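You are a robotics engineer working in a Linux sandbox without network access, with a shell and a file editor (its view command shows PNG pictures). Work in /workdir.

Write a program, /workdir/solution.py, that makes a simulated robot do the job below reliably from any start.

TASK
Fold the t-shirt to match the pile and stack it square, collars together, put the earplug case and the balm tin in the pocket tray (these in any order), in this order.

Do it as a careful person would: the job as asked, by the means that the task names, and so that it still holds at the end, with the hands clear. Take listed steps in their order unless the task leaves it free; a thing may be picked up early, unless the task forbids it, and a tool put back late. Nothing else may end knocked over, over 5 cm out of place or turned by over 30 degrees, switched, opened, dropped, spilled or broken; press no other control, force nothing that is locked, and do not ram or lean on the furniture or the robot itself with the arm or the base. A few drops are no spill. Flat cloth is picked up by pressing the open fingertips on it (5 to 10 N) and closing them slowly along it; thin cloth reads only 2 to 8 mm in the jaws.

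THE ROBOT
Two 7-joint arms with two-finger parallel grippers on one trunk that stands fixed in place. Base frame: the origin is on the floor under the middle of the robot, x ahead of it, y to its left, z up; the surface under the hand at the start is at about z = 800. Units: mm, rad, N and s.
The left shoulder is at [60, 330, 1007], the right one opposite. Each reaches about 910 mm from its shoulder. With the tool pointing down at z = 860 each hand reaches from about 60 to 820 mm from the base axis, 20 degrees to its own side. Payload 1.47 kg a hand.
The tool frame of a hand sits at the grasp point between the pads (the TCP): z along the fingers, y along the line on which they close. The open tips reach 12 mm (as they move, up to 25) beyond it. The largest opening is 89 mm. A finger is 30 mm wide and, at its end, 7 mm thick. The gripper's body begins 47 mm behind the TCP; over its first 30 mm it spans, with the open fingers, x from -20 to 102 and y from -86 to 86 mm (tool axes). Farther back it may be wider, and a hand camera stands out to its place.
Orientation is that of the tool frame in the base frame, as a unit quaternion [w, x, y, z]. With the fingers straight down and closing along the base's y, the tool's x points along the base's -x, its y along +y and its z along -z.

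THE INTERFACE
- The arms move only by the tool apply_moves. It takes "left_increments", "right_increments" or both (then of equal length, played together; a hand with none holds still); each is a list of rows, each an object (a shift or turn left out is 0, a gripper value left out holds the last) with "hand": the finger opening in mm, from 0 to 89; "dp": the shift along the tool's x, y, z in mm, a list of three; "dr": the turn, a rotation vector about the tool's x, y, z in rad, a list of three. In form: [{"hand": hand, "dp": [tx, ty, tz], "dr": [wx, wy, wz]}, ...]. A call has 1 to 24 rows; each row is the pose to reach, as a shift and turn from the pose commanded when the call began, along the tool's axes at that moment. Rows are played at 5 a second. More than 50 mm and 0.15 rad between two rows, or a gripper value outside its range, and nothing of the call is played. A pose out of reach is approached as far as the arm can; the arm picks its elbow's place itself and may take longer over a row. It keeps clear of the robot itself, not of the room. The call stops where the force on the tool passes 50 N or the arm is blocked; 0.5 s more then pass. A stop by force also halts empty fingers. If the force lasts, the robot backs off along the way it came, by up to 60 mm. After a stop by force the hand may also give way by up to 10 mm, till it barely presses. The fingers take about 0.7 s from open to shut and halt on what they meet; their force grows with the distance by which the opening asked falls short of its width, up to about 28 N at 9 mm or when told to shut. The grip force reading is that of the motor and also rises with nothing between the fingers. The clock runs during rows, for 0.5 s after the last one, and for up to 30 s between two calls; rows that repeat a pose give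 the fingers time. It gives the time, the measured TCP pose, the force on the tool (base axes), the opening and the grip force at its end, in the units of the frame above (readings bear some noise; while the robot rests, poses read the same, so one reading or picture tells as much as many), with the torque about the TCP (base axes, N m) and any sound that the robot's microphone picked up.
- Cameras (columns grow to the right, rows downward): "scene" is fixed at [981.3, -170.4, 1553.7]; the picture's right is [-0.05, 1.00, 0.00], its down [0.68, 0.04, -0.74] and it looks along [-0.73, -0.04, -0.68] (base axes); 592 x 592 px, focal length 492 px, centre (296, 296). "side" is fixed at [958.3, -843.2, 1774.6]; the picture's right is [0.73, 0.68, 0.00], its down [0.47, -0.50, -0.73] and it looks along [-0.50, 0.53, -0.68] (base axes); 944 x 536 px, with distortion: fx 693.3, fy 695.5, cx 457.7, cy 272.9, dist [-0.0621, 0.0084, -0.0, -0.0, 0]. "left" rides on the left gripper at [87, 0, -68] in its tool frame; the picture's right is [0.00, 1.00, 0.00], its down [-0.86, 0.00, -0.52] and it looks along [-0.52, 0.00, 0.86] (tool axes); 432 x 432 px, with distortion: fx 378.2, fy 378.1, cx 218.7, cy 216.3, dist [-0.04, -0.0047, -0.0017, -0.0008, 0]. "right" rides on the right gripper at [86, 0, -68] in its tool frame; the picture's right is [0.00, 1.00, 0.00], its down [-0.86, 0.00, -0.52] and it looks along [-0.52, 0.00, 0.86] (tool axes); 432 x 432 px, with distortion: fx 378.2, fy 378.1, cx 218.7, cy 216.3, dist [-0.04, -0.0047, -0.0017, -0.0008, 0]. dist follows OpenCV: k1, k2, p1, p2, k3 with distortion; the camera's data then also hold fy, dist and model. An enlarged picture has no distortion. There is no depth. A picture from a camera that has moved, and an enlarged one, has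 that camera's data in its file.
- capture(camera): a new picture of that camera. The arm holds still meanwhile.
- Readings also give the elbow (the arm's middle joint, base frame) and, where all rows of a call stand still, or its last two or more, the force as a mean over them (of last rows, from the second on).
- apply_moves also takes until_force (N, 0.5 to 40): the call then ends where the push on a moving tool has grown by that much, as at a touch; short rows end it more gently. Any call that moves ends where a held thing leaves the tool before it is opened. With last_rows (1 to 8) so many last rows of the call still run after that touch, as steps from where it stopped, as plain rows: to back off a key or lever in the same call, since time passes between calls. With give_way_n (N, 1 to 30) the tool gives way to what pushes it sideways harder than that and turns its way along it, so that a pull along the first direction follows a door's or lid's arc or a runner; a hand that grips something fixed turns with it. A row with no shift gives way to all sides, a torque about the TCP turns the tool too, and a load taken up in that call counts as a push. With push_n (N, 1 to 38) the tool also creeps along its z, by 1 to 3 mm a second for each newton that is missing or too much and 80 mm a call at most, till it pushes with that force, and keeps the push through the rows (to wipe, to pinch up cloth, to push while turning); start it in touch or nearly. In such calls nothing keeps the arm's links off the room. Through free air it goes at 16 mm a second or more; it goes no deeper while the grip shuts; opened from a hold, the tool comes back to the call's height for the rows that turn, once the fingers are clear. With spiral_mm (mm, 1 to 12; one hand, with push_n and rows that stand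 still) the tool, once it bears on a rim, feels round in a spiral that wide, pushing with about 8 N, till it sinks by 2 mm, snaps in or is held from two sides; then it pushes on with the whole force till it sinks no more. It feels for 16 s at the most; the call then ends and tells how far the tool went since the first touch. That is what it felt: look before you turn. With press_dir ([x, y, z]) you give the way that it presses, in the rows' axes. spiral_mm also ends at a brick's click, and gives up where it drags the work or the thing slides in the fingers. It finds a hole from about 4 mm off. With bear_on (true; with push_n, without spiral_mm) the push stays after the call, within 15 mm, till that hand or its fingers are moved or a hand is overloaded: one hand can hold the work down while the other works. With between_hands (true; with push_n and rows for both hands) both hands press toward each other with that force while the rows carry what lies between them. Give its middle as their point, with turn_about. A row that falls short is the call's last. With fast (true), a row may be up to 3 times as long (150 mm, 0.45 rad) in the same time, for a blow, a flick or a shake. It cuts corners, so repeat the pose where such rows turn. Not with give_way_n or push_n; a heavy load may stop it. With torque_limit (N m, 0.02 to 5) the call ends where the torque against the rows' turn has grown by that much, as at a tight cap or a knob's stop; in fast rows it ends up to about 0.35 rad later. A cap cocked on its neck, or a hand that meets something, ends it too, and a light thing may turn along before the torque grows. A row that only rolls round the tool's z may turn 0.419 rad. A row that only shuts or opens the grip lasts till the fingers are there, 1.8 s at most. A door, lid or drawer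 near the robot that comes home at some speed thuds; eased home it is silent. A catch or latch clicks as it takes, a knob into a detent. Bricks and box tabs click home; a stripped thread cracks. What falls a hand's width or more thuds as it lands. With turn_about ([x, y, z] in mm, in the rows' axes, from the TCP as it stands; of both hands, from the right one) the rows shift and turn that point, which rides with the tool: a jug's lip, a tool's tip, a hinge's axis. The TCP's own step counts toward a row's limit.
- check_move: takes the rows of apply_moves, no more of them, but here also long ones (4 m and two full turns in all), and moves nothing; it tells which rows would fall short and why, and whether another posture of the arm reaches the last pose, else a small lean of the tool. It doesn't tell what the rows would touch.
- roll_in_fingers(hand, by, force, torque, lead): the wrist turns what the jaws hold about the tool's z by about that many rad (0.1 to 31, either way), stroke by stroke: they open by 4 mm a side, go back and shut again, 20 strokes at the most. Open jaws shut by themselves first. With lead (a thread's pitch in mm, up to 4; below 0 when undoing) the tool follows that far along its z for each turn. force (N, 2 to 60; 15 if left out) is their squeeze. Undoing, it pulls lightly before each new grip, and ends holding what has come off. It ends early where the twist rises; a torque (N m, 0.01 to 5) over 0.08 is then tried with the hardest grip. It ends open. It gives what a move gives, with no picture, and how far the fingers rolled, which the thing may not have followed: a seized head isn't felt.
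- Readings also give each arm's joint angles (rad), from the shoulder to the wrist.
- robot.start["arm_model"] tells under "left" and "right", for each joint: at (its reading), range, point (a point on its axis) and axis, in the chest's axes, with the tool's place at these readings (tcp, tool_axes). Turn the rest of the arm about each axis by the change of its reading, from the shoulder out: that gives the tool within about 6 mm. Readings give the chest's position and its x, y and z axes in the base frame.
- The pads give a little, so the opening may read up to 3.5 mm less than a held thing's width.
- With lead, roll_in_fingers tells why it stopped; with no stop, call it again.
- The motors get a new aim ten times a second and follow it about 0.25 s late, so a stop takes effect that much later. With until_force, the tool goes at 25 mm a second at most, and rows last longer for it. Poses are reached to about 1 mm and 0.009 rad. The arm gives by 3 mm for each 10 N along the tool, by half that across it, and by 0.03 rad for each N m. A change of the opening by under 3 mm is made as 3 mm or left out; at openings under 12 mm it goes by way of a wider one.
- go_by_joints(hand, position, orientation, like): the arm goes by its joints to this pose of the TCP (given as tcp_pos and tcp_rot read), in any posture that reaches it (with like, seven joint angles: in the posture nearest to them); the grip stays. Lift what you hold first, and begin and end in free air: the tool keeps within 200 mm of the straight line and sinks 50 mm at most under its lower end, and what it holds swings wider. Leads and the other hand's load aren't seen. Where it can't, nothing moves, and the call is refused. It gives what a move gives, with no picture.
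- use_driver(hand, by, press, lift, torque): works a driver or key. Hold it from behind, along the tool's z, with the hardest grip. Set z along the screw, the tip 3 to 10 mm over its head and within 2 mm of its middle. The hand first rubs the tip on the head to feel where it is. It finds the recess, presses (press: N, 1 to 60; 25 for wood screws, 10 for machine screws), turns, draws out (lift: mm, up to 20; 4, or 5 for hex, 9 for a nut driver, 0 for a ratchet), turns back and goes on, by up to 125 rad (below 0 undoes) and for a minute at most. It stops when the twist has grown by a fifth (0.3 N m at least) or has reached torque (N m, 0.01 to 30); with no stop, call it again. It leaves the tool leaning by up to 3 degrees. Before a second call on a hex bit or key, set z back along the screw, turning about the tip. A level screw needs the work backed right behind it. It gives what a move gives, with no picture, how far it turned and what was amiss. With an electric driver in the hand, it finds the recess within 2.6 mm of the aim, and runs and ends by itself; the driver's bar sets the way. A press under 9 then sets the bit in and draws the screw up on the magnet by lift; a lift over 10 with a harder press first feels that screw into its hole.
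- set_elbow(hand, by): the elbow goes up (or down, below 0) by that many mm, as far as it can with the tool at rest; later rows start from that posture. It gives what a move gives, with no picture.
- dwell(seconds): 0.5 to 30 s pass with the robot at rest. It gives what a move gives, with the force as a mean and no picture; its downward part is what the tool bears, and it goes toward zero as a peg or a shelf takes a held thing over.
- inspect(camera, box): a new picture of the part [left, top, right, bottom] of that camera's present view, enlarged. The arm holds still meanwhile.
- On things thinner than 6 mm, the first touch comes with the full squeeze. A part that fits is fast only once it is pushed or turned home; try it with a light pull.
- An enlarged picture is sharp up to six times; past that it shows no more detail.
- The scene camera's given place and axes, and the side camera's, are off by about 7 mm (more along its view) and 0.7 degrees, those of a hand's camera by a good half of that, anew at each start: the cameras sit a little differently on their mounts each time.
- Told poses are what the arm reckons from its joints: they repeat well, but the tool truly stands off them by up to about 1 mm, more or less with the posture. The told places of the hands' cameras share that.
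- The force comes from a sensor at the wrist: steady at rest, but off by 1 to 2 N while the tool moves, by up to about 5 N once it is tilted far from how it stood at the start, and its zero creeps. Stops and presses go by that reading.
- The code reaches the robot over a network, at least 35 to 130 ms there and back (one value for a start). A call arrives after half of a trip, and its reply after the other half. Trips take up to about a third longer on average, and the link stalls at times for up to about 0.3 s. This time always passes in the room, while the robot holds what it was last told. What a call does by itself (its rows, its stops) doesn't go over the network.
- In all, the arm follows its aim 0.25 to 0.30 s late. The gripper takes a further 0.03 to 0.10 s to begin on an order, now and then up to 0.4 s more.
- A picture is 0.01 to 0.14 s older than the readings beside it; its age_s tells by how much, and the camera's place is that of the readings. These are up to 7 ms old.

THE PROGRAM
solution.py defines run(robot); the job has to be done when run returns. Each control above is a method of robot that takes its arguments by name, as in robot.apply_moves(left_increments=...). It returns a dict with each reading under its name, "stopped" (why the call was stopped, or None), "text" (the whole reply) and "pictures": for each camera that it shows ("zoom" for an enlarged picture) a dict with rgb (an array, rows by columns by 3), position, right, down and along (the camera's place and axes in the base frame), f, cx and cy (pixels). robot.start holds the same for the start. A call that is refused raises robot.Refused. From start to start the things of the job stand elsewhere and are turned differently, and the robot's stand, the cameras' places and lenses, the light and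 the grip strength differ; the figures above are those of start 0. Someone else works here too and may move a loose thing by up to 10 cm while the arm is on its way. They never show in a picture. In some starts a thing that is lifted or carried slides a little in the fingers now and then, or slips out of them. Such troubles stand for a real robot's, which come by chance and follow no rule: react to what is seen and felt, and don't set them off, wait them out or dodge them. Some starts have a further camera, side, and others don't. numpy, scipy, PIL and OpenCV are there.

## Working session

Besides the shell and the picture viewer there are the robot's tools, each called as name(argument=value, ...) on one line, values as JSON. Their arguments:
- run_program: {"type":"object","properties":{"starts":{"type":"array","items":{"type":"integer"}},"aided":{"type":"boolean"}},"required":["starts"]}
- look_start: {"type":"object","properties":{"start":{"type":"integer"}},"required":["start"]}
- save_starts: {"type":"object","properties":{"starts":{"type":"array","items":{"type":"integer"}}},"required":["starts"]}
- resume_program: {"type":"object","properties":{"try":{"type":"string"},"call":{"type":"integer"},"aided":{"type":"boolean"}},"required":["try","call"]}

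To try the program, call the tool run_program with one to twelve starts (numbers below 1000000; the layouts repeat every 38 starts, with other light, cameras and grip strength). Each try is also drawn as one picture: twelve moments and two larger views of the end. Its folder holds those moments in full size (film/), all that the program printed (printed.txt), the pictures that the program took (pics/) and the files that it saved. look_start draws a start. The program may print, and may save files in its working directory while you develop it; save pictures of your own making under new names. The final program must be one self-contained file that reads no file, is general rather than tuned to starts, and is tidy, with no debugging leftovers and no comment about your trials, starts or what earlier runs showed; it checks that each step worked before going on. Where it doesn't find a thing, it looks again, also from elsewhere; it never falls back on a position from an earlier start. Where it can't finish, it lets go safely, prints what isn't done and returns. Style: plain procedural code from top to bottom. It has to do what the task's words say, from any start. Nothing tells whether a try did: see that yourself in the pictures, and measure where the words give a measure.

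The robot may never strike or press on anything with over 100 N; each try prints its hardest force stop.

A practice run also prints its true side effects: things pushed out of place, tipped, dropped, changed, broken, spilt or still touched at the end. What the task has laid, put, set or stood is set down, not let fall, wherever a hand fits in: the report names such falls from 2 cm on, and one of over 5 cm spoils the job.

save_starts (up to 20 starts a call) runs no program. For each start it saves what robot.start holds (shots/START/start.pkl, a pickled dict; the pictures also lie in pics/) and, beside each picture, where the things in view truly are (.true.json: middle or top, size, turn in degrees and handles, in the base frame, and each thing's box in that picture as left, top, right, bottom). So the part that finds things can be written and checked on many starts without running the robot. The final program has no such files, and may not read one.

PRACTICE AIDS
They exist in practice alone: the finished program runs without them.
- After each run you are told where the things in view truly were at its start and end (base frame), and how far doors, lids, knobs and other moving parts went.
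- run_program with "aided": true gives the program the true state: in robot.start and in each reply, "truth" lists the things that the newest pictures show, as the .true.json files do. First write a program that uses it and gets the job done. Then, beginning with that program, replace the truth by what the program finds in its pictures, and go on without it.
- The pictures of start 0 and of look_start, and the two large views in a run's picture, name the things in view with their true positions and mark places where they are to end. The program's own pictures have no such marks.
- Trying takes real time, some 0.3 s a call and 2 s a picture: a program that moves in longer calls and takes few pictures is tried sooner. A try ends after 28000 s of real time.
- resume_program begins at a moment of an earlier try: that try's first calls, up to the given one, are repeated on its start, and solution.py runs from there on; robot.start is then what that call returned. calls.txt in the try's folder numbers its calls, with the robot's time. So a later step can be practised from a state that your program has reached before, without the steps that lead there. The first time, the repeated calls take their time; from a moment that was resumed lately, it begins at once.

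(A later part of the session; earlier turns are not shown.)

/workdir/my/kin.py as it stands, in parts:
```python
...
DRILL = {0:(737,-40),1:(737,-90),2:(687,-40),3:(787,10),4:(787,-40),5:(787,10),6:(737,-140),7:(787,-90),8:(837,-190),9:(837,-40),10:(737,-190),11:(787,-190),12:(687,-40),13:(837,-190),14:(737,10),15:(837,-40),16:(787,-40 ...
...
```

resume_program(try="008_start12", call=2)

```text
start 12: the program crashed; ended at 18 s after 1 calls; force stops 0; side effects: none; picture: runs/009_start12/film.png
truly, at the start (base frame, mm): blue crew t-shirt middle [437.0, -483.0, 845.0], its own corners (two of the hem, then the upper outer ends) [[329.0, -485.0, 808.0], [449.0, -477.0, 801.0], [330.0, -542.0, 801.0], [368.0, -419.0, 801.0]], the middle of its top edge [562.0, -523.0, 803.0], 12% lying open; earplug case middle [410.0, 123.0, 810.0], turned -98.0 degrees; pocket tray top [307.0, 100.0, 804.0], turned -95.0 degrees; balm tin middle [434.0, 30.0, 810.0], turned -96.0 degrees; pocket tray middle [307.0, 100.0, 812.0], turned -95.0 degrees; drill driver chuck middle [687.0, -40.0, 1007.0], turned to -0.0 degrees (shut 0.0, open 360.0)
truly, at the end (base frame, mm): blue crew t-shirt middle [437.0, -483.0, 845.0], its own corners (two of the hem, then the upper outer ends) [[329.0, -485.0, 808.0], [449.0, -477.0, 801.0], [330.0, -542.0, 801.0], [368.0, -419.0, 801.0]], the middle of its top edge [562.0, -523.0, 803.0], 12% lying open; earplug case middle [410.0, 123.0, 810.0], turned -98.0 degrees; pocket tray top [307.0, 100.0, 804.0], turned -95.0 degrees; balm tin middle [434.0, 30.0, 810.0], turned -96.0 degrees; pocket tray middle [307.0, 100.0, 812.0], turned -95.0 degrees
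truly, parts that move: drill driver chuck turns from 0 (shut) to 360 (open) degrees: -0 at the start, -0 to -0 on the way, -0 at the end
/workdir/runs/009_start12 Sat Dec 26 02:54:16 2026 True
Sat Dec 26 02:54:29 2026
probe only
```

resume_program(try="008_start12", call=2)

```text
start 12: the program crashed; ended at 18 s after 1 calls; force stops 0; side effects: none; picture: runs/010_start12/film.png
truly, at the start (base frame, mm): blue crew t-shirt middle [437.0, -483.0, 845.0], its own corners (two of the hem, then the upper outer ends) [[329.0, -485.0, 808.0], [449.0, -477.0, 801.0], [330.0, -542.0, 801.0], [368.0, -419.0, 801.0]], the middle of its top edge [562.0, -523.0, 803.0], 12% lying open; earplug case middle [410.0, 123.0, 810.0], turned -98.0 degrees; pocket tray top [307.0, 100.0, 804.0], turned -95.0 degrees; balm tin middle [434.0, 30.0, 810.0], turned -96.0 degrees; pocket tray middle [307.0, 100.0, 812.0], turned -95.0 degrees; drill driver chuck middle [687.0, -40.0, 1007.0], turned to -0.0 degrees (shut 0.0, open 360.0)
truly, at the end (base frame, mm): blue crew t-shirt middle [437.0, -483.0, 845.0], its own corners (two of the hem, then the upper outer ends) [[329.0, -485.0, 808.0], [449.0, -477.0, 801.0], [330.0, -542.0, 801.0], [368.0, -419.0, 801.0]], the middle of its top edge [562.0, -523.0, 803.0], 12% lying open; earplug case middle [410.0, 123.0, 810.0], turned -98.0 degrees; pocket tray top [307.0, 100.0, 804.0], turned -95.0 degrees; balm tin middle [434.0, 30.0, 810.0], turned -96.0 degrees; pocket tray middle [307.0, 100.0, 812.0], turned -95.0 degrees
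truly, parts that move: drill driver chuck turns from 0 (shut) to 360 (open) degrees: -0 at the start, -0 to -0 on the way, -0 at the end
/workdir/runs/010_start12 Sat Dec 26 02:56:14 2026 True
Sat Dec 26 02:56:27 2026
probe only
```

View /workdir/my/v.png

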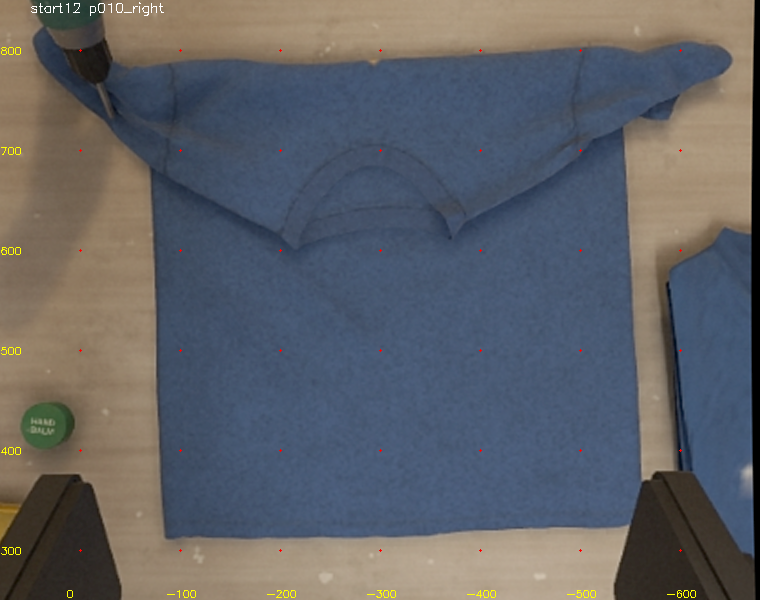

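```bash
cd /workdir; ls; ls my runs; cat my/lib0.py; cat my/kin.py
```

```text
my
pics
runs
shots
solution.py
start0
my:
L.py
e1.py
e2.py
e3.py
kin.py
lib0.py
m1.png
m2.png
m3.png
m4.png
mm.py
montage.py
om.py
t1.py
truths.py
v.png
v2.png
vis.py

runs:
002_start1
004_start0
005_start0
006_start0
007_start0
007_start21
007_start33
008_start0
008_start12
008_start14
008_start17
008_start2
008_start21
008_start27
008_start31
008_start4
008_start8
009_start12
010_start12
import time, pickle, os
import numpy as np, cv2
from scipy.spatial.transform import Rotation as Rot, Slerp
np.set_printoptions(precision=1, suppress=True, linewidth=200)
S = {}
DOWN = np.diag([-1., 1., -1.])
def q2R(q): return Rot.from_quat([q[1], q[2], q[3], q[0]]).as_matrix()
def R2q(R):
    q = Rot.from_matrix(R).as_quat(); return [q[3], q[0], q[1], q[2]]
def rz(a): return Rot.from_euler('z', a, degrees=True).as_matrix()
def ry(a): return Rot.from_euler('y', a, degrees=True).as_matrix()
def rx(a): return Rot.from_euler('x', a, degrees=True).as_matrix()
def tool(yaw=0, pitch=0, roll=0):
    """yaw: direction of the camera side; pitch>0 leans the fingers toward that side"""
    return rz(yaw) @ ry(-pitch) @ rx(roll) @ np.diag([1., -1., -1.])
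def init(robot):
    S['robot'] = robot; S['t0'] = time.time(); S['n'] = 0
    take(robot.start, True)
    if 'arm_model' in robot.start: load_arms(robot.start)
    else: load_arms(pickle.load(open('/workdir/shots/0/start.pkl', 'rb')))
def take(r, reset=False):
    if 'left_tcp_pos' not in r:
        S['last'] = r; return r
    S['r'] = S['last'] = r
    for h in ('left', 'right'):
        p = np.array(r[h + '_tcp_pos'], float); R = q2R(r[h + '_tcp_rot'])
        if reset or h not in S or np.linalg.norm(S[h][0] - p) > 4 or Rot.from_matrix(S[h][1].T @ R).magnitude() > 0.03:
            S[h] = (p, R)
    return r
def log(*a):
    r = S['r']
    print('[real %.0f sim %.1f]' % (time.time() - S['t0'], r['time']), *a, flush=True)
def state(msg=''):
    r = S['r']
    log(msg, 'stop', r['stopped'], *['| %s p%s F%s gap %.1f g %.0f' % (h[0], np.array(r[h + '_tcp_pos']), np.array(r[h + '_force']), r[h + '_finger_gap'], r[h + '_grip_force']) for h in ('left', 'right')])
def play(paths, **kw):
    """paths: hand -> list of (p, R, gap or None)"""
    n = max(len(v) for v in paths.values())
    for i in range(0, n, 24):
        args = {}; last = {}
        for h, v in paths.items():
            p0, R0 = S[h]; rows = []
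            for k in range(i, min(n, i + 24)):
                p, R, g = v[min(k, len(v) - 1)]
                row = {'dp': (R0.T @ (p - p0)).tolist(), 'dr': Rot.from_matrix(R0.T @ R).as_rotvec().tolist()}
                if g is not None: row['hand'] = float(g)
                rows.append(row)
            args[h + '_increments'] = rows; last[h] = (np.array(p, float), R)
        r = S['robot'].apply_moves(**args, **kw)
        S.update(last); take(r, bool(r['stopped']) or 'push_n' in kw)
        if r['stopped']: break
    return r
def line(a, b, n, g=None):
    sl = Slerp([0, 1], Rot.from_matrix([a[1], b[1]]))
    return [(a[0] + (b[0] - a[0]) * (k + 1) / n, sl((k + 1) / n).as_matrix(), g) for k in range(n)]
def move(step=45, ang=0.14, **kw):
    """left=(p, R, gap) or a list of those"""
    tg = {h: kw.pop(h) for h in ('left', 'right') if h in kw}
    tg = {h: (v if isinstance(v, list) else [v]) for h, v in tg.items()}
    cur = {h: S[h] for h in tg}; paths = {h: [] for h in tg}
    for k in range(max(len(v) for v in tg.values())):
        n = 1; nx = {}
        for h, v in tg.items():
            w = list(v[min(k, len(v) - 1)]) + [None, None]
            p = cur[h][0] if w[0] is None else np.array(w[0], float); R = cur[h][1] if w[1] is None else w[1]
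            nx[h] = (p, R, w[2])
            n = max(n, int(np.ceil(np.linalg.norm(p - cur[h][0]) / step)), int(np.ceil(Rot.from_matrix(cur[h][1].T @ R).magnitude() / ang)))
        for h in tg:
            paths[h] += line(cur[h], nx[h], n, nx[h][2]); cur[h] = nx[h][:2]
    return play(paths, **kw)
def save(name, r, cam):
    d = dict(r['pictures'][cam]); d['readings'] = {k: v for k, v in S['r'].items() if k not in ('pictures', 'arm_model')}; d['truth'] = r.get('truth')
    pickle.dump(d, open(name + '.pkl', 'wb'))
    return d
def snap(cam, name=None):
    r = take(S['robot'].capture(camera=cam)); S['n'] += 1
    return save(name or 'p%03d_%s' % (S['n'], cam), r, cam)
def zoom(cam, box, name=None):
    r = take(S['robot'].inspect(camera=cam, box=[int(b) for b in box])); S['n'] += 1
    return save(name or 'p%03d_z%s' % (S['n'], cam), r, 'zoom')
def truth(name, r=None):
    for t in (r or S['last']).get('truth') or []:
        if t['name'] == name: return t
def rodr(a, t):
    x, y, z = a; K = np.array([[0, -z, y], [z, 0, -x], [-y, x, 0]])
    return np.eye(3) + np.sin(t) * K + (1 - np.cos(t)) * K @ K
def load_arms(start):
    C = np.array(start['chest axes']).T; c = np.array(start['chest position'])
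    S['arm'] = {}
    for h, m in start['arm_model'].items():
        ax = np.array(m['axis']) @ C.T
        S['arm'][h] = dict(q=np.array(m['at']), lim=np.array(m['range']), pt=np.array(m['point']) @ C.T + c,
                           ax=ax / np.linalg.norm(ax, axis=1)[:, None], p=C @ m['tcp'] + c, R=C @ np.array(m['tool_axes']).T)
def fk(h, q):
    m = S['arm'][h]; R = np.eye(3); t = np.zeros(3); pts = []; axs = []
    for i in range(7):
        pts.append(R @ m['pt'][i] + t); axs.append(R @ m['ax'][i])
        Ri = rodr(m['ax'][i], q[i] - m['q'][i])
        t = t + R @ (m['pt'][i] - Ri @ m['pt'][i]); R = R @ Ri
    return R @ m['p'] + t, R @ m['R'], np.array(pts), np.array(axs)
def ik(h, p, R, q0, qrest=None, it=60):
    q = np.array(q0, float); lim = S['arm'][h]['lim']
    for k in range(it):
        pp, RR, pts, axs = fk(h, q)
        e = np.r_[(p - pp) / 300, Rot.from_matrix(R @ RR.T).as_rotvec()]
        J = np.r_[np.cross(axs, pp - pts).T / 300, axs.T]
        Ji = J.T @ np.linalg.inv(J @ J.T + 2e-3 * np.eye(6))
        dq = Ji @ e
        if qrest is not None and k < it - 15: dq += 0.3 * (np.eye(7) - Ji @ J) @ (qrest - q)
        elif np.abs(e).max() < 1e-3: break
        q = np.clip(q + dq * min(1, 0.4 / (np.abs(dq).max() + 1e-9)), lim[:, 0] + 0.05, lim[:, 1] - 0.05)
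    return q, np.abs(e).max()
def natural(h, p, R):
    sh = S['arm'][h]['pt'][0]; w = np.array(p) - 247 * R[:, 2] - sh
    az = np.arctan2(w[1], w[0]); sg = -1 if h == 'left' else 1
    best = None
    for q7 in (0, -2, 2):
        q0 = np.array([sg * az, 0.2, 0, 1.4, 0, 1.5, q7])
        q, e = ik(h, np.array(p, float), R, q0, q0)
        c = e * 1000 + abs(q[6]) * 0.2 + abs(q[2]) + abs(q[4])
        if best is None or c < best[0]: best = (c, q, e)
    return best[1], best[2]
def goj(h, p, R):
    q, e = natural(h, p, R)
    r = S['robot'].go_by_joints(hand=h, position=[float(v) for v in p], orientation=[float(v) for v in R2q(R)], like=q.tolist())
    take(r, True); log('goj', h, 'err %.3f' % e, np.round(q, 2).tolist(), r[h + '_joint angles'], r['stopped'])
    return r
def tip(g):
    return 12 + np.sqrt(55 ** 2 - (35.465 - (89 - g) / 2) ** 2) - 42.04
def layout(start):
    best = None
    for s in range(38):
        d = pickle.load(open(f'/workdir/shots/{s}/start.pkl', 'rb'))
        e = sum(np.abs(np.array(d[k]) - start[k]).sum() for k in ('left_tcp_pos', 'right_tcp_pos'))
        if best is None or e < best[0]: best = (e, s)
    return best[1]
SH = {'left': np.array([60, 330, 1007.]), 'right': np.array([60, -330, 1007.])}
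def wrist_dist(h, p, R):
    w = np.array(p) - 247 * R[:, 2] - SH[h]; a = w @ R[:, 2]
    return np.hypot(a, np.sqrt(max(w @ w - a * a, 0)) - 76)
def lean(h, p, R, lim=615):
    """least outward lean that brings the pose into reach"""
    d = np.array(p) - SH[h]; ax = np.cross(R[:, 2], d); ax /= np.linalg.norm(ax)
    for a in range(0, 120, 2):
        Q = rodr(ax, np.radians(a)) @ R
        if wrist_dist(h, p, Q) <= lim: break
    return Q
def L(h, p, R, g=None): return (np.array(p, float), lean(h, p, R), g)
def shut(h, g0, n=4, hold=2, at=None):
    p, R = at or S[h]
    return [(p - R[:, 2] * (tip(g) - tip(g0)) + R[:, 0] * 0.6 * (1 - 2 * (k % 2)), R, g) for k, g in enumerate(list(np.linspace(g0, 0, n + 1)[1:]) + [0] * hold)]
def sm(msg, **kw):
    r = move(**kw); state(msg)
    for l in r['text'].split('\n'):
        if 'reach' in l or 'sound' in l or 'left the' in l: print('   ', l)
    return r
DRILL = {0:(737,-40),1:(737,-90),2:(687,-40),3:(787,10),4:(787,-40),5:(787,10),6:(737,-140),7:(787,-90),8:(837,-190),9:(837,-40),10:(737,-190),11:(787,-190),12:(687,-40),13:(837,-190),14:(737,10),15:(837,-40),16:(787,-40),17:(737,-90),18:(787,-190),19:(787,-190),20:(737,-90),21:(737,-40),22:(837,-190),23:(687,-40),24:(787,-140),25:(787,-140),26:(787,-40),27:(687,10),28:(787,-140),29:(737,-140),30:(837,-90),31:(687,-40),32:(737,-140),33:(787,-40),34:(737,-140),35:(787,-40),36:(787,-140),37:(787,-190)}
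def shirt(cam='scene'):
    snap(cam); t = truth('blue crew t-shirt')
    for c in ('scene', 'side', 'left', 'right'):
        if t is None: snap(c); t = truth('blue crew t-shirt')
    log('truth', {k: t[k] for k in ('centre', 'own_corners', 'neck', 'lies_open', 'top_z')}); return t
```

```bash
cd /workdir; cat my/e3.py; cat my/vis.py; cat my/mm.py; cat my/om.py
```

```text
def az(v): return np.degrees(np.arctan2(v[1], v[0]))
def air_grab(h, idx, yaw):
    t = shirt(h); c = np.array(t['own_corners'][idx]); R = tool(yaw, 75); z = R[:, 2]
    g = c + [0, 0, 15] + 5 * z
    sm('pre', **{h: (g - 90 * z, R, 89)}); t = shirt(h)
    g = np.array(t['own_corners'][idx]) + [0, 0, 15] + 3 * z
    play({h: line(S[h], (g, R), 3) + shut(h, 89, at=(g, R))}); state('shut')
def table_grab(h, p, yaw):
    R = lean(h, [p[0], p[1], 900], tool(yaw)); z = R[:, 2]
    g = np.array([p[0], p[1], 801.]) - z * tip(60) + [0, 0, 15 * abs(R[2, 0]) + 37 * abs(R[2, 1])]
    sm('down', **{h: [(g + [0, 0, 120], R, 60), (g, R, 60)]})
    play({h: shut(h, 60)}); state('shut')
def top_view(x, y):
    sm('view', right=L('right', [x, y, 1370], tool(0, 31), 89)); return shirt('right')
def lay_out(x0, yc, w):
    def pair(x, z, pitch): return dict(left=L('left', [x, yc + w, z], tool(-90, pitch)), right=L('right', [x, yc - w, z], tool(90, pitch)))
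    P = [pair(x0 - 60, 1340, 40), pair(x0 + 250, 1080, 30), pair(x0 + 450, 900, 20), pair(min(x0 + 570, 800), 850, 10)]
    sm('lay', left=[p['left'] for p in P], right=[p['right'] for p in P]); snap('scene')
    l, r = S['left'], S['right']
    sm('open', left=[(l[0] + [0, 0, 2], None, 50), (l[0] + [0, 0, 4], None, 60), (l[0] + [-20, 20, 60], None), L('left', [500, 200, 1100], tool(-60, 20), 89)],
       right=[(r[0] + [0, 0, 2], None, 50), (r[0] + [0, 0, 4], None, 60), (r[0] + [-20, -20, 60], None), L('right', [550, yc - 150, 1150], tool(45, 20), 89)])
    top_view(min(x0 + 280, 560), yc); snap('scene')
def spread(yc):
    sm('raise', left=L('left', [430, yc + 230, 1450], tool(-90, 50)), right=L('right', [430, yc - 230, 1450], tool(90, 50)))
    for w in (260, 280, 295, 310, 325):
        r = sm('w %d' % w, left=([430, yc + w, 1450], None), right=([430, yc - w, 1450], None))
        if r['right_force'][1] - r['left_force'][1] - F0[0] > 4: break
    shirt('scene'); snap('side')
    return w - 10
F0 = [0]
def run(robot):
    init(robot); k = layout(robot.start); print('layout', k, os.getcwd(), time.ctime())
    V = {2: 'a2', 27: 'a3', 12: 'b2', 31: 'b3', 0: 'c0', 21: 'c90', 14: 'c180', 17: 'd', 8: 'b2', 4: 'e'}[k]; print(V)
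    x0 = DRILL[k][0] - 480; yc = DRILL[k][1] - 250
    t = shirt(); c = np.array(t['centre'])
    goj('left', [400, 330, 1150], tool(-80, 100))
    goj('right', [480, -500, 1100], tool(0, 10))
    if V[0] == 'd':
        p = np.array(t['own_corners'][2]); table_grab('right', p + (c - p) * 0.1, -90)
        sm('lift', right=[(S['right'][0] + [0, 0, 150], None), L('right', [450, -330, 1540], tool(0))]); shirt('left'); snap('scene')
        sm('lay', right=[L('right', [x0 - 30, yc + 60, 1480], tool(20)), L('right', [x0 + 330, yc, 1100], tool(0)), L('right', [x0 + 600, yc, 860], tool(0))])
        sm('open', right=[(S['right'][0] + [0, 0, 2], None, 60), (S['right'][0] + [0, 0, 4], None, 60), (S['right'][0] + [0, 0, 80], None, 89)])
        top_view(x0 + 280, yc); return
    sm('above', right=([c[0], c[1], 1000], tool(-90), 60))
    g = np.array([c[0], c[1], 890.])
    play({'right': line(S['right'], (g, tool(-90)), 3) + shut('right', 60, at=(g, tool(-90)))}); state('shut')
    sm('lift', right=[([c[0], c[1], 1050], None), ([430, yc - 50, 1300], tool(-60))])
    t = shirt('left')
    if V[0] == 'e':
        for yw in (-20, 20, 60, 100, 140):
            sm('turn', right=(None, tool(yw))); shirt('left')
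        return
    if V[0] == 'c':
        yw = {'c0': -60, 'c90': 30, 'c180': 120}[V]
        sm('turn', right=([x0, yc, 1240], tool(yw))); shirt('left')
        sm('lay', right=[L('right', [x0 + 250, yc, 1000], tool(yw)), L('right', [x0 + 470, yc, 860], tool(yw))])
        sm('open', right=[(S['right'][0] + [0, 0, 2], None, 60), (S['right'][0] + [0, 0, 4], None, 60), (S['right'][0] + [0, 0, 120], None, 89)])
        top_view(x0 + 230, yc); return
    A = int(V[1]); B = 5 - A
    turn = (95 - az(np.array(t['own_corners'][A]) - t['centre']) + 60 + 60 - 60 + 180) % 360 - 180 - 60 - 60
    turn = (95 - az(np.array(t['own_corners'][A]) - t['centre']) - 60 + 170) % 360 - 170
    turn = np.clip(turn, -160, 160); print('turn to', turn)
    sm('turn', right=[([430, yc - 20, 1330], tool((turn - 60) / 2)), ([430, yc, 1350], tool(turn))])
    air_grab('left', A, -80)
    if V[0] == 'a':
        l = S['left'][0]
        sm('swap', left=[([l[0], l[1] + 80, 1200], None), ([430, yc + 230, 1400], tool(-80, 60)), L('left', [430, yc + 150, 1560], tool(-80, 60))],
           right=[(None, tool(turn / 2)), ([430, yc - 30, 1350], None, 89), ([430, yc - 350, 1250], tool(45, 45))])
        snap('scene'); sm('look', right=([400, yc - 350, 1100], tool(80, 90)))
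        air_grab('right', B, 80)
    else:
        l = S['left'][0]
        sm('layB', left=[([l[0], l[1] + 80, 1150], None), ([x0 + 160, yc + 90, 1300], tool(-80, 60)), ([x0 + 160, yc + 230, 1120], tool(-80, 50))],
           right=[(None, tool(turn / 2)), ([x0 + 220, yc - 200, 1240], tool(0)), ([x0 + 220, yc + 50, 940], tool(0))])
        r = S['right'][0]
        sm('open', right=[(r + [0, 0, 2], None, 60), (r + [0, 0, 4], None, 89), (r + [0, -60, 120], None), L('right', [x0 + 200, yc - 180, 1200], tool(0, 31))])
        t = shirt('right'); snap('scene'); p = np.array(t['own_corners'][B])
        u = np.array(t['neck']) - p; table_grab('right', p + 12 * u / np.linalg.norm(u), 90)
    r = S['r']; F0[0] = r['right_force'][1] - r['left_force'][1] if V[0] == 'a' else 0
    w = spread(yc)
    lay_out(x0, yc, w)
    print(time.ctime())
def project(cam, P):
    d = np.asarray(P, float) - cam['position']
    z = d @ cam['along']; x = d @ cam['right'] / z; y = d @ cam['down'] / z
    if 'dist' in cam:
        k1, k2, p1, p2, k3 = cam['dist']; r = np.minimum(x * x + y * y, 3); s = 1 + r * (k1 + r * (k2 + r * k3))
        x, y = x * s + 2 * p1 * x * y + p2 * (r + 2 * x * x), y * s + p1 * (r + 2 * y * y) + 2 * p2 * x * y
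    return np.stack([cam['f'] * x + cam['cx'] - 0.5, cam.get('fy', cam['f']) * y + cam['cy'] - 0.5], -1)
def ortho(cam, xr, yr, z=803, res=1.5):
    X, Y = np.meshgrid(np.arange(xr[1], xr[0], -res), np.arange(yr[1], yr[0], -res), indexing='ij')
    uv = project(cam, np.stack([X, Y, np.full_like(X, z)], -1)).astype(np.float32)
    return cv2.remap(cam['rgb'], uv[..., 0], uv[..., 1], cv2.INTER_CUBIC)
import sys, numpy as np, cv2, pickle, os
from PIL import Image
out=sys.argv[1]; cols=int(sys.argv[2]); H=int(sys.argv[3]); ims=[]
for f in sys.argv[4:]:
    im=pickle.load(open(f,'rb'))['rgb'] if f.endswith('pkl') else np.array(Image.open(f).convert('RGB'))
    s=H/im.shape[0]
    im=cv2.resize(im,None,fx=s,fy=s,interpolation=cv2.INTER_AREA if s<1 else cv2.INTER_CUBIC).copy()
    cv2.putText(im,os.path.basename(f)[:-4],(3,14),0,0.5,(255,255,0),1); ims.append(im)
rows=[np.hstack(ims[i:i+cols]) for i in range(0,len(ims),cols)]
W=max(r.shape[1] for r in rows)
Image.fromarray(np.vstack([np.pad(r,((0,0),(0,W-r.shape[1]),(0,0))) for r in rows])).save(out)
import sys; sys.path.insert(0,'/workdir/my')
import numpy as np, cv2, pickle, os
from PIL import Image
exec(open('/workdir/my/vis.py').read())
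out=sys.argv[1]; cols=int(sys.argv[2]); res=float(sys.argv[3]); x0,x1,y0,y1,z=map(float,sys.argv[4].split(',')); ims=[]
for f in sys.argv[5:]:
    cam=pickle.load(open(f,'rb')); im=ortho(cam,(x0,x1),(y0,y1),z,res)
    im=np.clip(255*(im/255.)**0.75,0,255).astype(np.uint8)
    for x in range(int(np.ceil(x0/100))*100,int(x1),100):
        cv2.putText(im,str(x),(0,int((x1-x)/res)+4),0,0.35,(255,255,0),1)
        for y in range(int(np.ceil(y0/100))*100,int(y1),100): cv2.circle(im,(int((y1-y)/res),int((x1-x)/res)),1,(255,0,0),-1)
    for y in range(int(np.ceil(y0/100))*100,int(y1),100): cv2.putText(im,str(y),(int((y1-y)/res)-14,im.shape[0]-3),0,0.35,(255,255,0),1)
    cv2.putText(im,f.split('/')[-2].split('_')[-1]+' '+os.path.basename(f)[:-4],(30,12),0,0.45,(255,255,255),1); ims.append(im)
while len(ims)%cols: ims.append(ims[0]*0)
Image.fromarray(np.vstack([np.hstack(ims[i:i+cols]) for i in range(0,len(ims),cols)])).save(out)
```

View /workdir/start0/pics/000_scene.png

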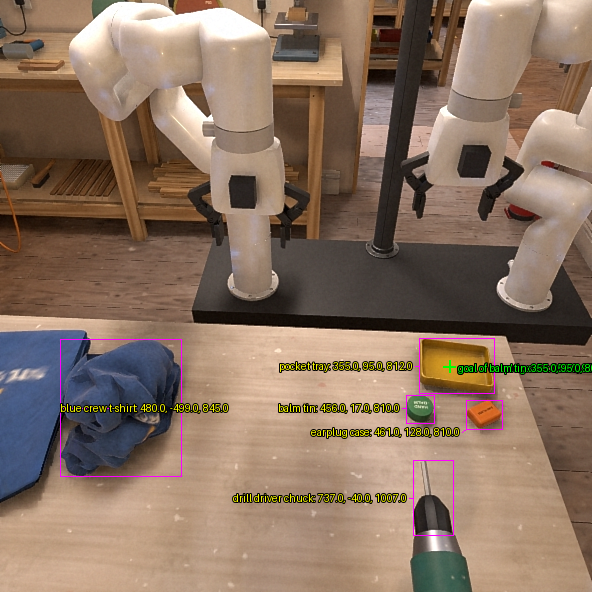

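View /workdir/start0/pics/000_side.png

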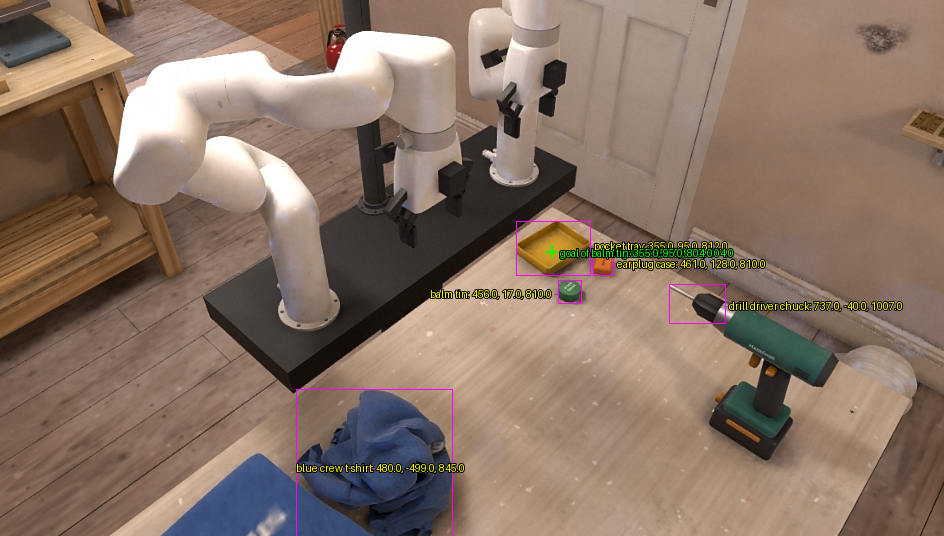

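```bash
cd /workdir; ls runs/008_start12 runs/008_start4 runs/009_start12 runs/010_start12; cat runs/008_start12/calls.txt | cut -c1-150; python3 my/mm.py my/v.png 4 400 runs/008_start12/*.pkl
```

```text
runs/008_start12:
calls.txt
film
film.png
p001_scene.pkl
p002_left.pkl
p003_left.pkl
p004_left.pkl
p005_right.pkl
p006_scene.pkl
p007_scene.pkl
p008_side.pkl
p009_scene.pkl
p010_right.pkl
p011_scene.pkl
pics
printed.txt
solution.py

runs/008_start4:
calls.txt
film
film.png
p001_scene.pkl
p002_left.pkl
p003_left.pkl
p004_left.pkl
p005_left.pkl
p006_left.pkl
p007_left.pkl
pics
printed.txt
solution.py

runs/009_start12:
calls.txt
film
film.png
printed.txt
solution.py

runs/010_start12:
calls.txt
film
film.png
printed.txt
solution.py
1 0.1 s capture
2 2.5 s go_by_joints
3 6.8 s go_by_joints
4 9.9 s apply_moves
5 12.3 s apply_moves
6 15.2 s apply_moves
7 15.3 s capture
8 17.7 s apply_moves
9 17.8 s capture
10 21.1 s apply_moves
11 21.2 s capture
12 23.6 s apply_moves
13 28.1 s apply_moves
14 31.5 s apply_moves
15 31.6 s capture
16 31.7 s capture
17 35.3 s apply_moves
18 37.1 s apply_moves
19 41.5 s apply_moves
20 43.2 s apply_moves
21 44.1 s apply_moves
22 45.3 s apply_moves
23 46.1 s apply_moves
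24 47.1 s apply_moves
25 47.1 s capture
26 47.2 s capture
27 52.7 s apply_moves
28 53.6 s apply_moves
29 53.7 s capture
30 57.0 s apply_moves
31 59.8 s apply_moves
32 59.8 s capture
33 59.9 s capture
```

View /workdir/my/v.png

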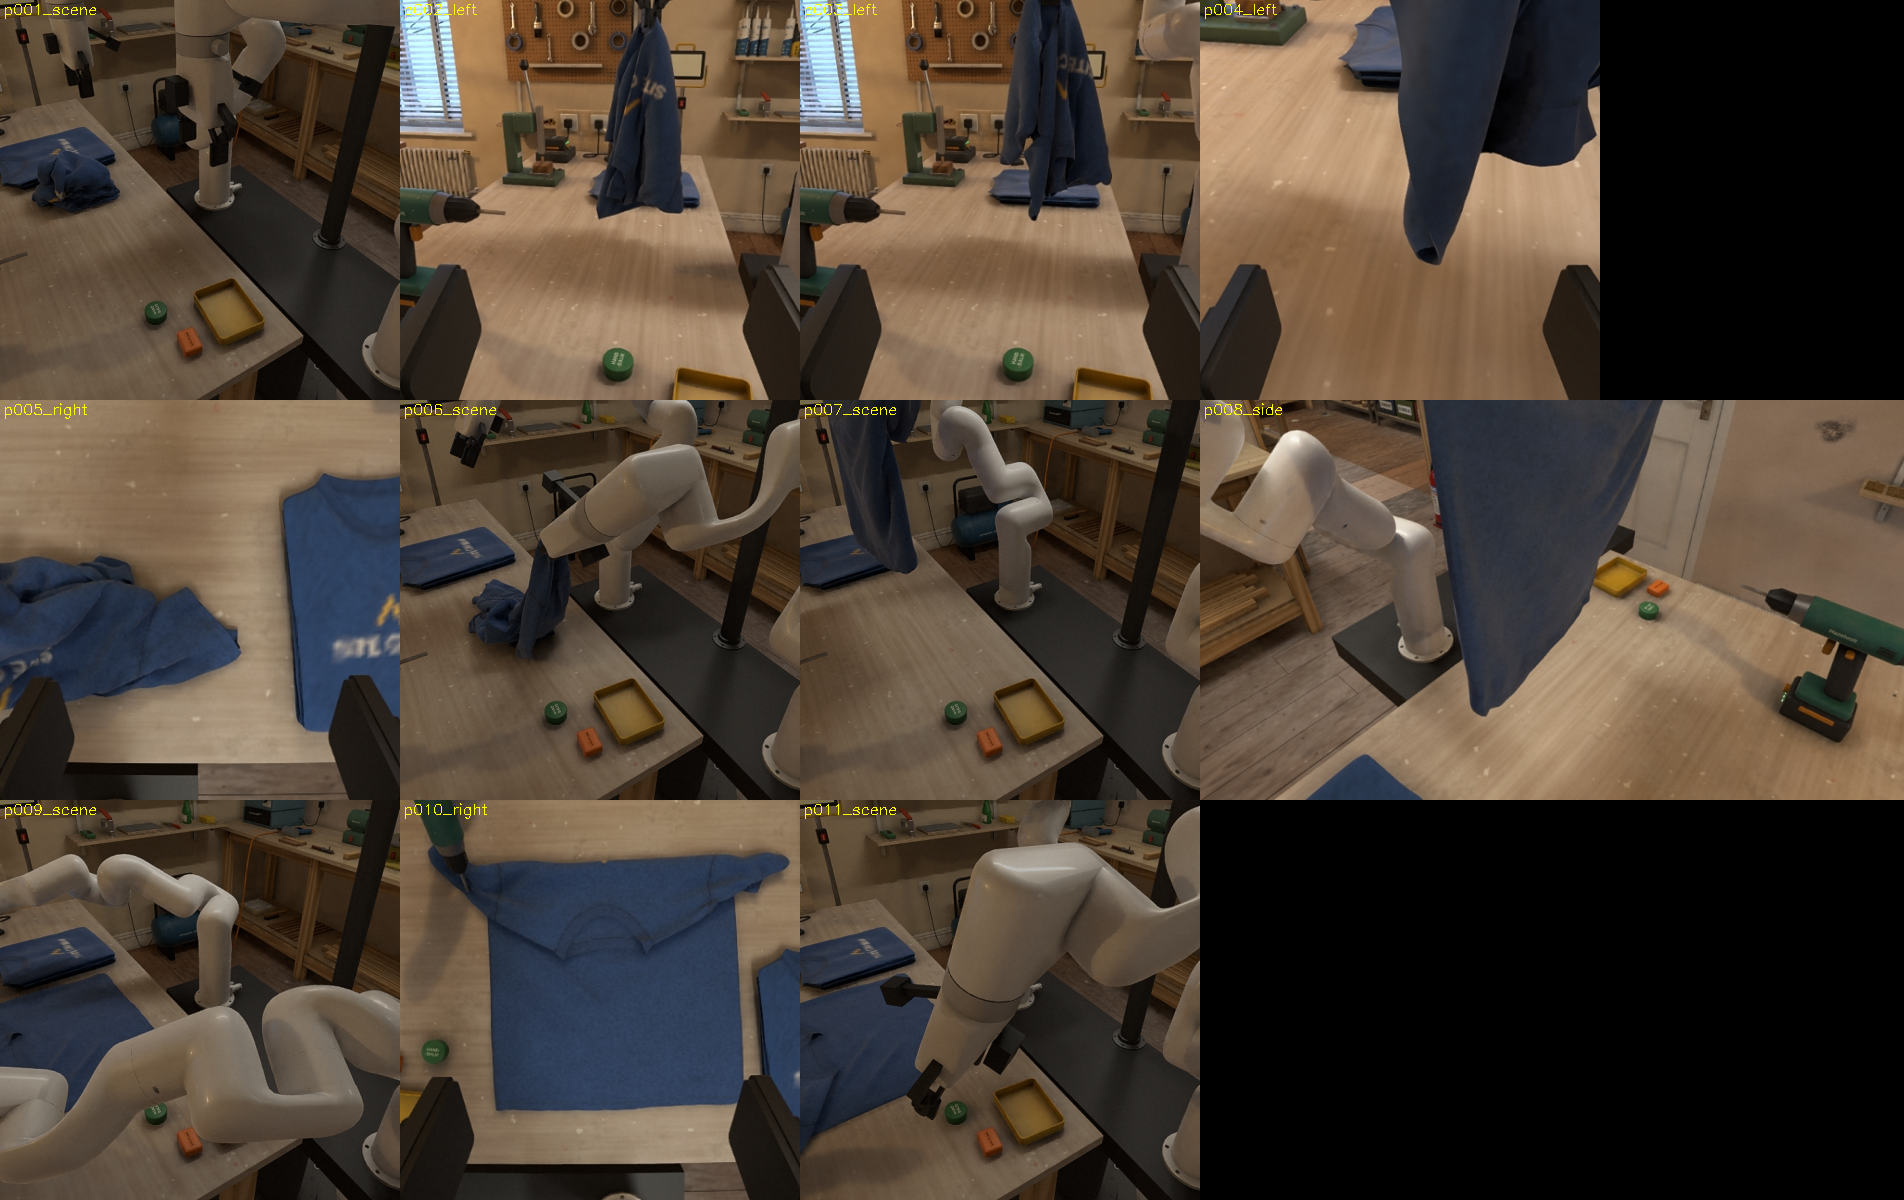

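```bash
cd /workdir; cat > my/t2.py <<'E'
import json,glob,numpy as np,pickle
exec(open('my/kin.py').read().split("DRILL = ")[1].split('\n')[0].join(['DRILL = ','']))
for s in range(38):
    T={}
    for f in glob.glob(f'shots/{s}/**/*.true.json',recursive=True):
        d=json.load(open(f))
        for t in (d if isinstance(d,list) else d.get('things',d)): T[t['name']]=t
    if s==0: print(json.dumps(T)[:2500])
    def c(n):
        for k,t in T.items():
            if n in k:
                p=t.get('centre') or t.get('middle') or t.get('top'); return np.array(p[:2])
    d=c('drill'); o=np.array(DRILL[s])-[480,0]
    print(s,DRILL[s],'' if d is None else (d-DRILL[s]).round(),*[(n,None if c(n) is None else (c(n)-o).round().astype(int).tolist()) for n in ('tray','tin','case','t-shirt','pile')])
E
python3 my/t2.py
```

```text
{"blue crew t-shirt": {"name": "blue crew t-shirt", "centre": [480.0, -499.0, 845.0], "corners": [[603.0, -559.0, 804.0], [572.0, -444.0, 850.0], [377.0, -435.0, 802.0], [383.0, -591.0, 832.0]], "top_z": 943.0, "own_corners": [[373.0, -510.0, 808.0], [492.0, -492.0, 801.0], [379.0, -567.0, 801.0], [406.0, -442.0, 801.0]], "lies_open": 0.11, "neck": [609.0, -528.0, 803.0]}, "earplug case": {"name": "earplug case", "centre": [461.0, 128.0, 810.0], "size": [50.0, 36.0, 20.0], "yaw": -61.0, "tilt": 0, "foot_top_z": [800.0, 820.0], "box": [283, 187, 332, 230]}, "pocket tray": {"name": "pocket tray", "centre": [355.0, 95.0, 812.0], "size": [130.0, 100.0, 25.0], "yaw": -97.0, "tilt": 0, "foot_top_z": [800.0, 825.0], "box": [222, 63, 366, 176]}, "balm tin": {"name": "balm tin", "centre": [456.0, 17.0, 810.0], "size": [46.0, 46.0, 21.0], "yaw": -90.0, "tilt": 0, "foot_top_z": [800.0, 821.0], "box": [194, 185, 234, 226]}, "drill driver chuck": {"name": "drill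 driver chuck", "centre": [737.0, -40.0, 1007.0], "moves": "turns", "axis": [1.0, 0.0, 0.0], "pivot": [780.0, -40.0, 1007.0], "now": -0.0, "shut_open": [0.0, 360.0]}}
0 (737, -40) [0. 0.] ('tray', [98, 135]) ('tin', [199, 57]) ('case', [204, 168]) ('t-shirt', [223, -459]) ('pile', None)
1 (737, -90) [0. 0.] ('tray', [113, 104]) ('tin', [226, 50]) ('case', [201, 138]) ('t-shirt', [205, -444]) ('pile', None)
2 (687, -40) [0. 0.] ('tray', [109, 156]) ('tin', [220, 65]) ('case', [248, 173]) ('t-shirt', [140, -451]) ('pile', None)
3 (787, 10) [0. 0.] ('tray', [85, 152]) ('tin', [251, 62]) ('case', [236, 148]) ('t-shirt', [191, -477]) ('pile', None)
4 (787, -40) [0. 0.] ('tray', [116, 168]) ('tin', [238, 71]) ('case', [253, 176]) ('t-shirt', [131, -469]) ('pile', None)
5 (787, 10)  ('tray', [91, 154]) ('tin', [219, 64]) ('case', [218, 151]) ('t-shirt', [194, -482]) ('pile', None)
6 (737, -140) [0. 0.] ('tray', [111, 139]) ('tin', [254, 32]) ('case', [223, 180]) ('t-shirt', [192, -440]) ('pile', None)
7 (787, -90)  ('tray', [104, 123]) ('tin', [219, 29]) ('case', [226, 177]) ('t-shirt', [169, -448]) ('pile', None)
8 (837, -190)  ('tray', [122, 123]) ('tin', [239, 29]) ('case', [236, 165]) ('t-shirt', [205, -466]) ('pile', None)
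9 (837, -40) [0. 0.] ('tray', [84, 116]) ('tin', [222, 34]) ('case', [203, 143]) ('t-shirt', [179, -447]) ('pile', None)
10 (737, -190) [0. 0.] ('tray', [116, 136]) ('tin', [249, 40]) ('case', [247, 117]) ('t-shirt', [211, -458]) ('pile', None)
11 (787, -190)  ('tray', [81, 143]) ('tin', [237, 32]) ('case', [213, 173]) ('t-shirt', [151, -475]) ('pile', None)
12 (687, -40) [0. 0.] ('tray', [100, 140]) ('tin', [227, 70]) ('case', [203, 163]) ('t-shirt', [230, -443]) ('pile', None)
13 (837, -190)  ('tray', [83, 160]) ('tin', [247, 77]) ('case', [187, 160]) ('t-shirt', [147, -461]) ('pile', None)
14 (737, 10) [0. 0.] ('tray', [113, 144]) ('tin', [236, 53]) ('case', [240, 177]) ('t-shirt', [198, -470]) ('pile', None)
15 (837, -40)  ('tray', [103, 142]) ('tin', [241, 70]) ('case', [236, 142]) ('t-shirt', [208, -442]) ('pile', None)
16 (787, -40) [0. 0.] ('tray', [119, 141]) ('tin', [228, 56]) ('case', [221, 150]) ('t-shirt', [199, -441]) ('pile', None)
17 (737, -90) [0. 0.] ('tray', [102, 121]) ('tin', [240, 41]) ('case', [244, 142]) ('t-shirt', [158, -453]) ('pile', None)
18 (787, -190)  ('tray', [115, 149]) ('tin', [214, 31]) ('case', [251, 176]) ('t-shirt', [161, -470]) ('pile', None)
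19 (787, -190) [0. 0.] ('tray', [123, 93]) ('tin', [241, 80]) ('case', [229, 158]) ('t-shirt', [192, -434]) ('pile', None)
20 (737, -90) [0. 0.] ('tray', [106, 107]) ('tin', [234, 63]) ('case', [242, 164]) ('t-shirt', [169, -450]) ('pile', None)
21 (737, -40) [0. 0.] ('tray', [92, 128]) ('tin', [211, 56]) ('case', [222, 139]) ('t-shirt', [146, -439]) ('pile', None)
22 (837, -190)  ('tray', [92, 120]) ('tin', [200, 56]) ('case', [211, 138]) ('t-shirt', [218, -454]) ('pile', None)
23 (687, -40) [0. 0.] ('tray', [97, 160]) ('tin', [236, 57]) ('case', [194, 152]) ('t-shirt', [172, -459]) ('pile', None)
24 (787, -140) [0. 0.] ('tray', [73, 162]) ('tin', [240, 63]) ('case', [222, 176]) ('t-shirt', [173, -447]) ('pile', None)
25 (787, -140) [0. 0.] ('tray', [105, 97]) ('tin', [241, 75]) ('case', [240, 172]) ('t-shirt', [161, -453]) ('pile', None)
26 (787, -40) [0. 0.] ('tray', [110, 149]) ('tin', [250, 29]) ('case', [238, 153]) ('t-shirt', [209, -444]) ('pile', None)
27 (687, 10) [0. 0.] ('tray', [102, 115]) ('tin', [244, 67]) ('case', [241, 149]) ('t-shirt', [136, -447]) ('pile', None)
28 (787, -140) [0. 0.] ('tray', [83, 39]) ('tin', [216, 68]) ('case', [241, 143]) ('t-shirt', [182, -467]) ('pile', None)
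29 (737, -140)  ('tray', [93, 45]) ('tin', [247, 17]) ('case', [233, 115]) ('t-shirt', [216, -478]) ('pile', None)
30 (837, -90)  ('tray', [118, 98]) ('tin', [218, 82]) ('case', [238, 147]) ('t-shirt', [202, -458]) ('pile', None)
31 (687, -40) [0. 0.] ('tray', [77, 100]) ('tin', [232, 36]) ('case', [242, 163]) ('t-shirt', [201, -431]) ('pile', None)
32 (737, -140) [0. 0.] ('tray', [115, 59]) ('tin', [229, 44]) ('case', [242, 137]) ('t-shirt', [208, -478]) ('pile', None)
33 (787, -40) [0. 0.] ('tray', [80, 155]) ('tin', [217, 34]) ('case', [241, 135]) ('t-shirt', [187, -438]) ('pile', None)
34 (737, -140) [0. 0.] ('tray', [89, 168]) ('tin', [217, 80]) ('case', [236, 148]) ('t-shirt', [182, -446]) ('pile', None)
35 (787, -40) [0. 0.] ('tray', [100, 153]) ('tin', [238, 82]) ('case', [233, 154]) ('t-shirt', [136, -464]) ('pile', None)
36 (787, -140)  ('tray', [103, 167]) ('tin', [237, 80]) ('case', [222, 178]) ('t-shirt', [194, -429]) ('pile', None)
37 (787, -190) [0. 0.] ('tray', [100, 108]) ('tin', [220, 44]) ('case', [223, 121]) ('t-shirt', [178, -443]) ('pile', None)
```

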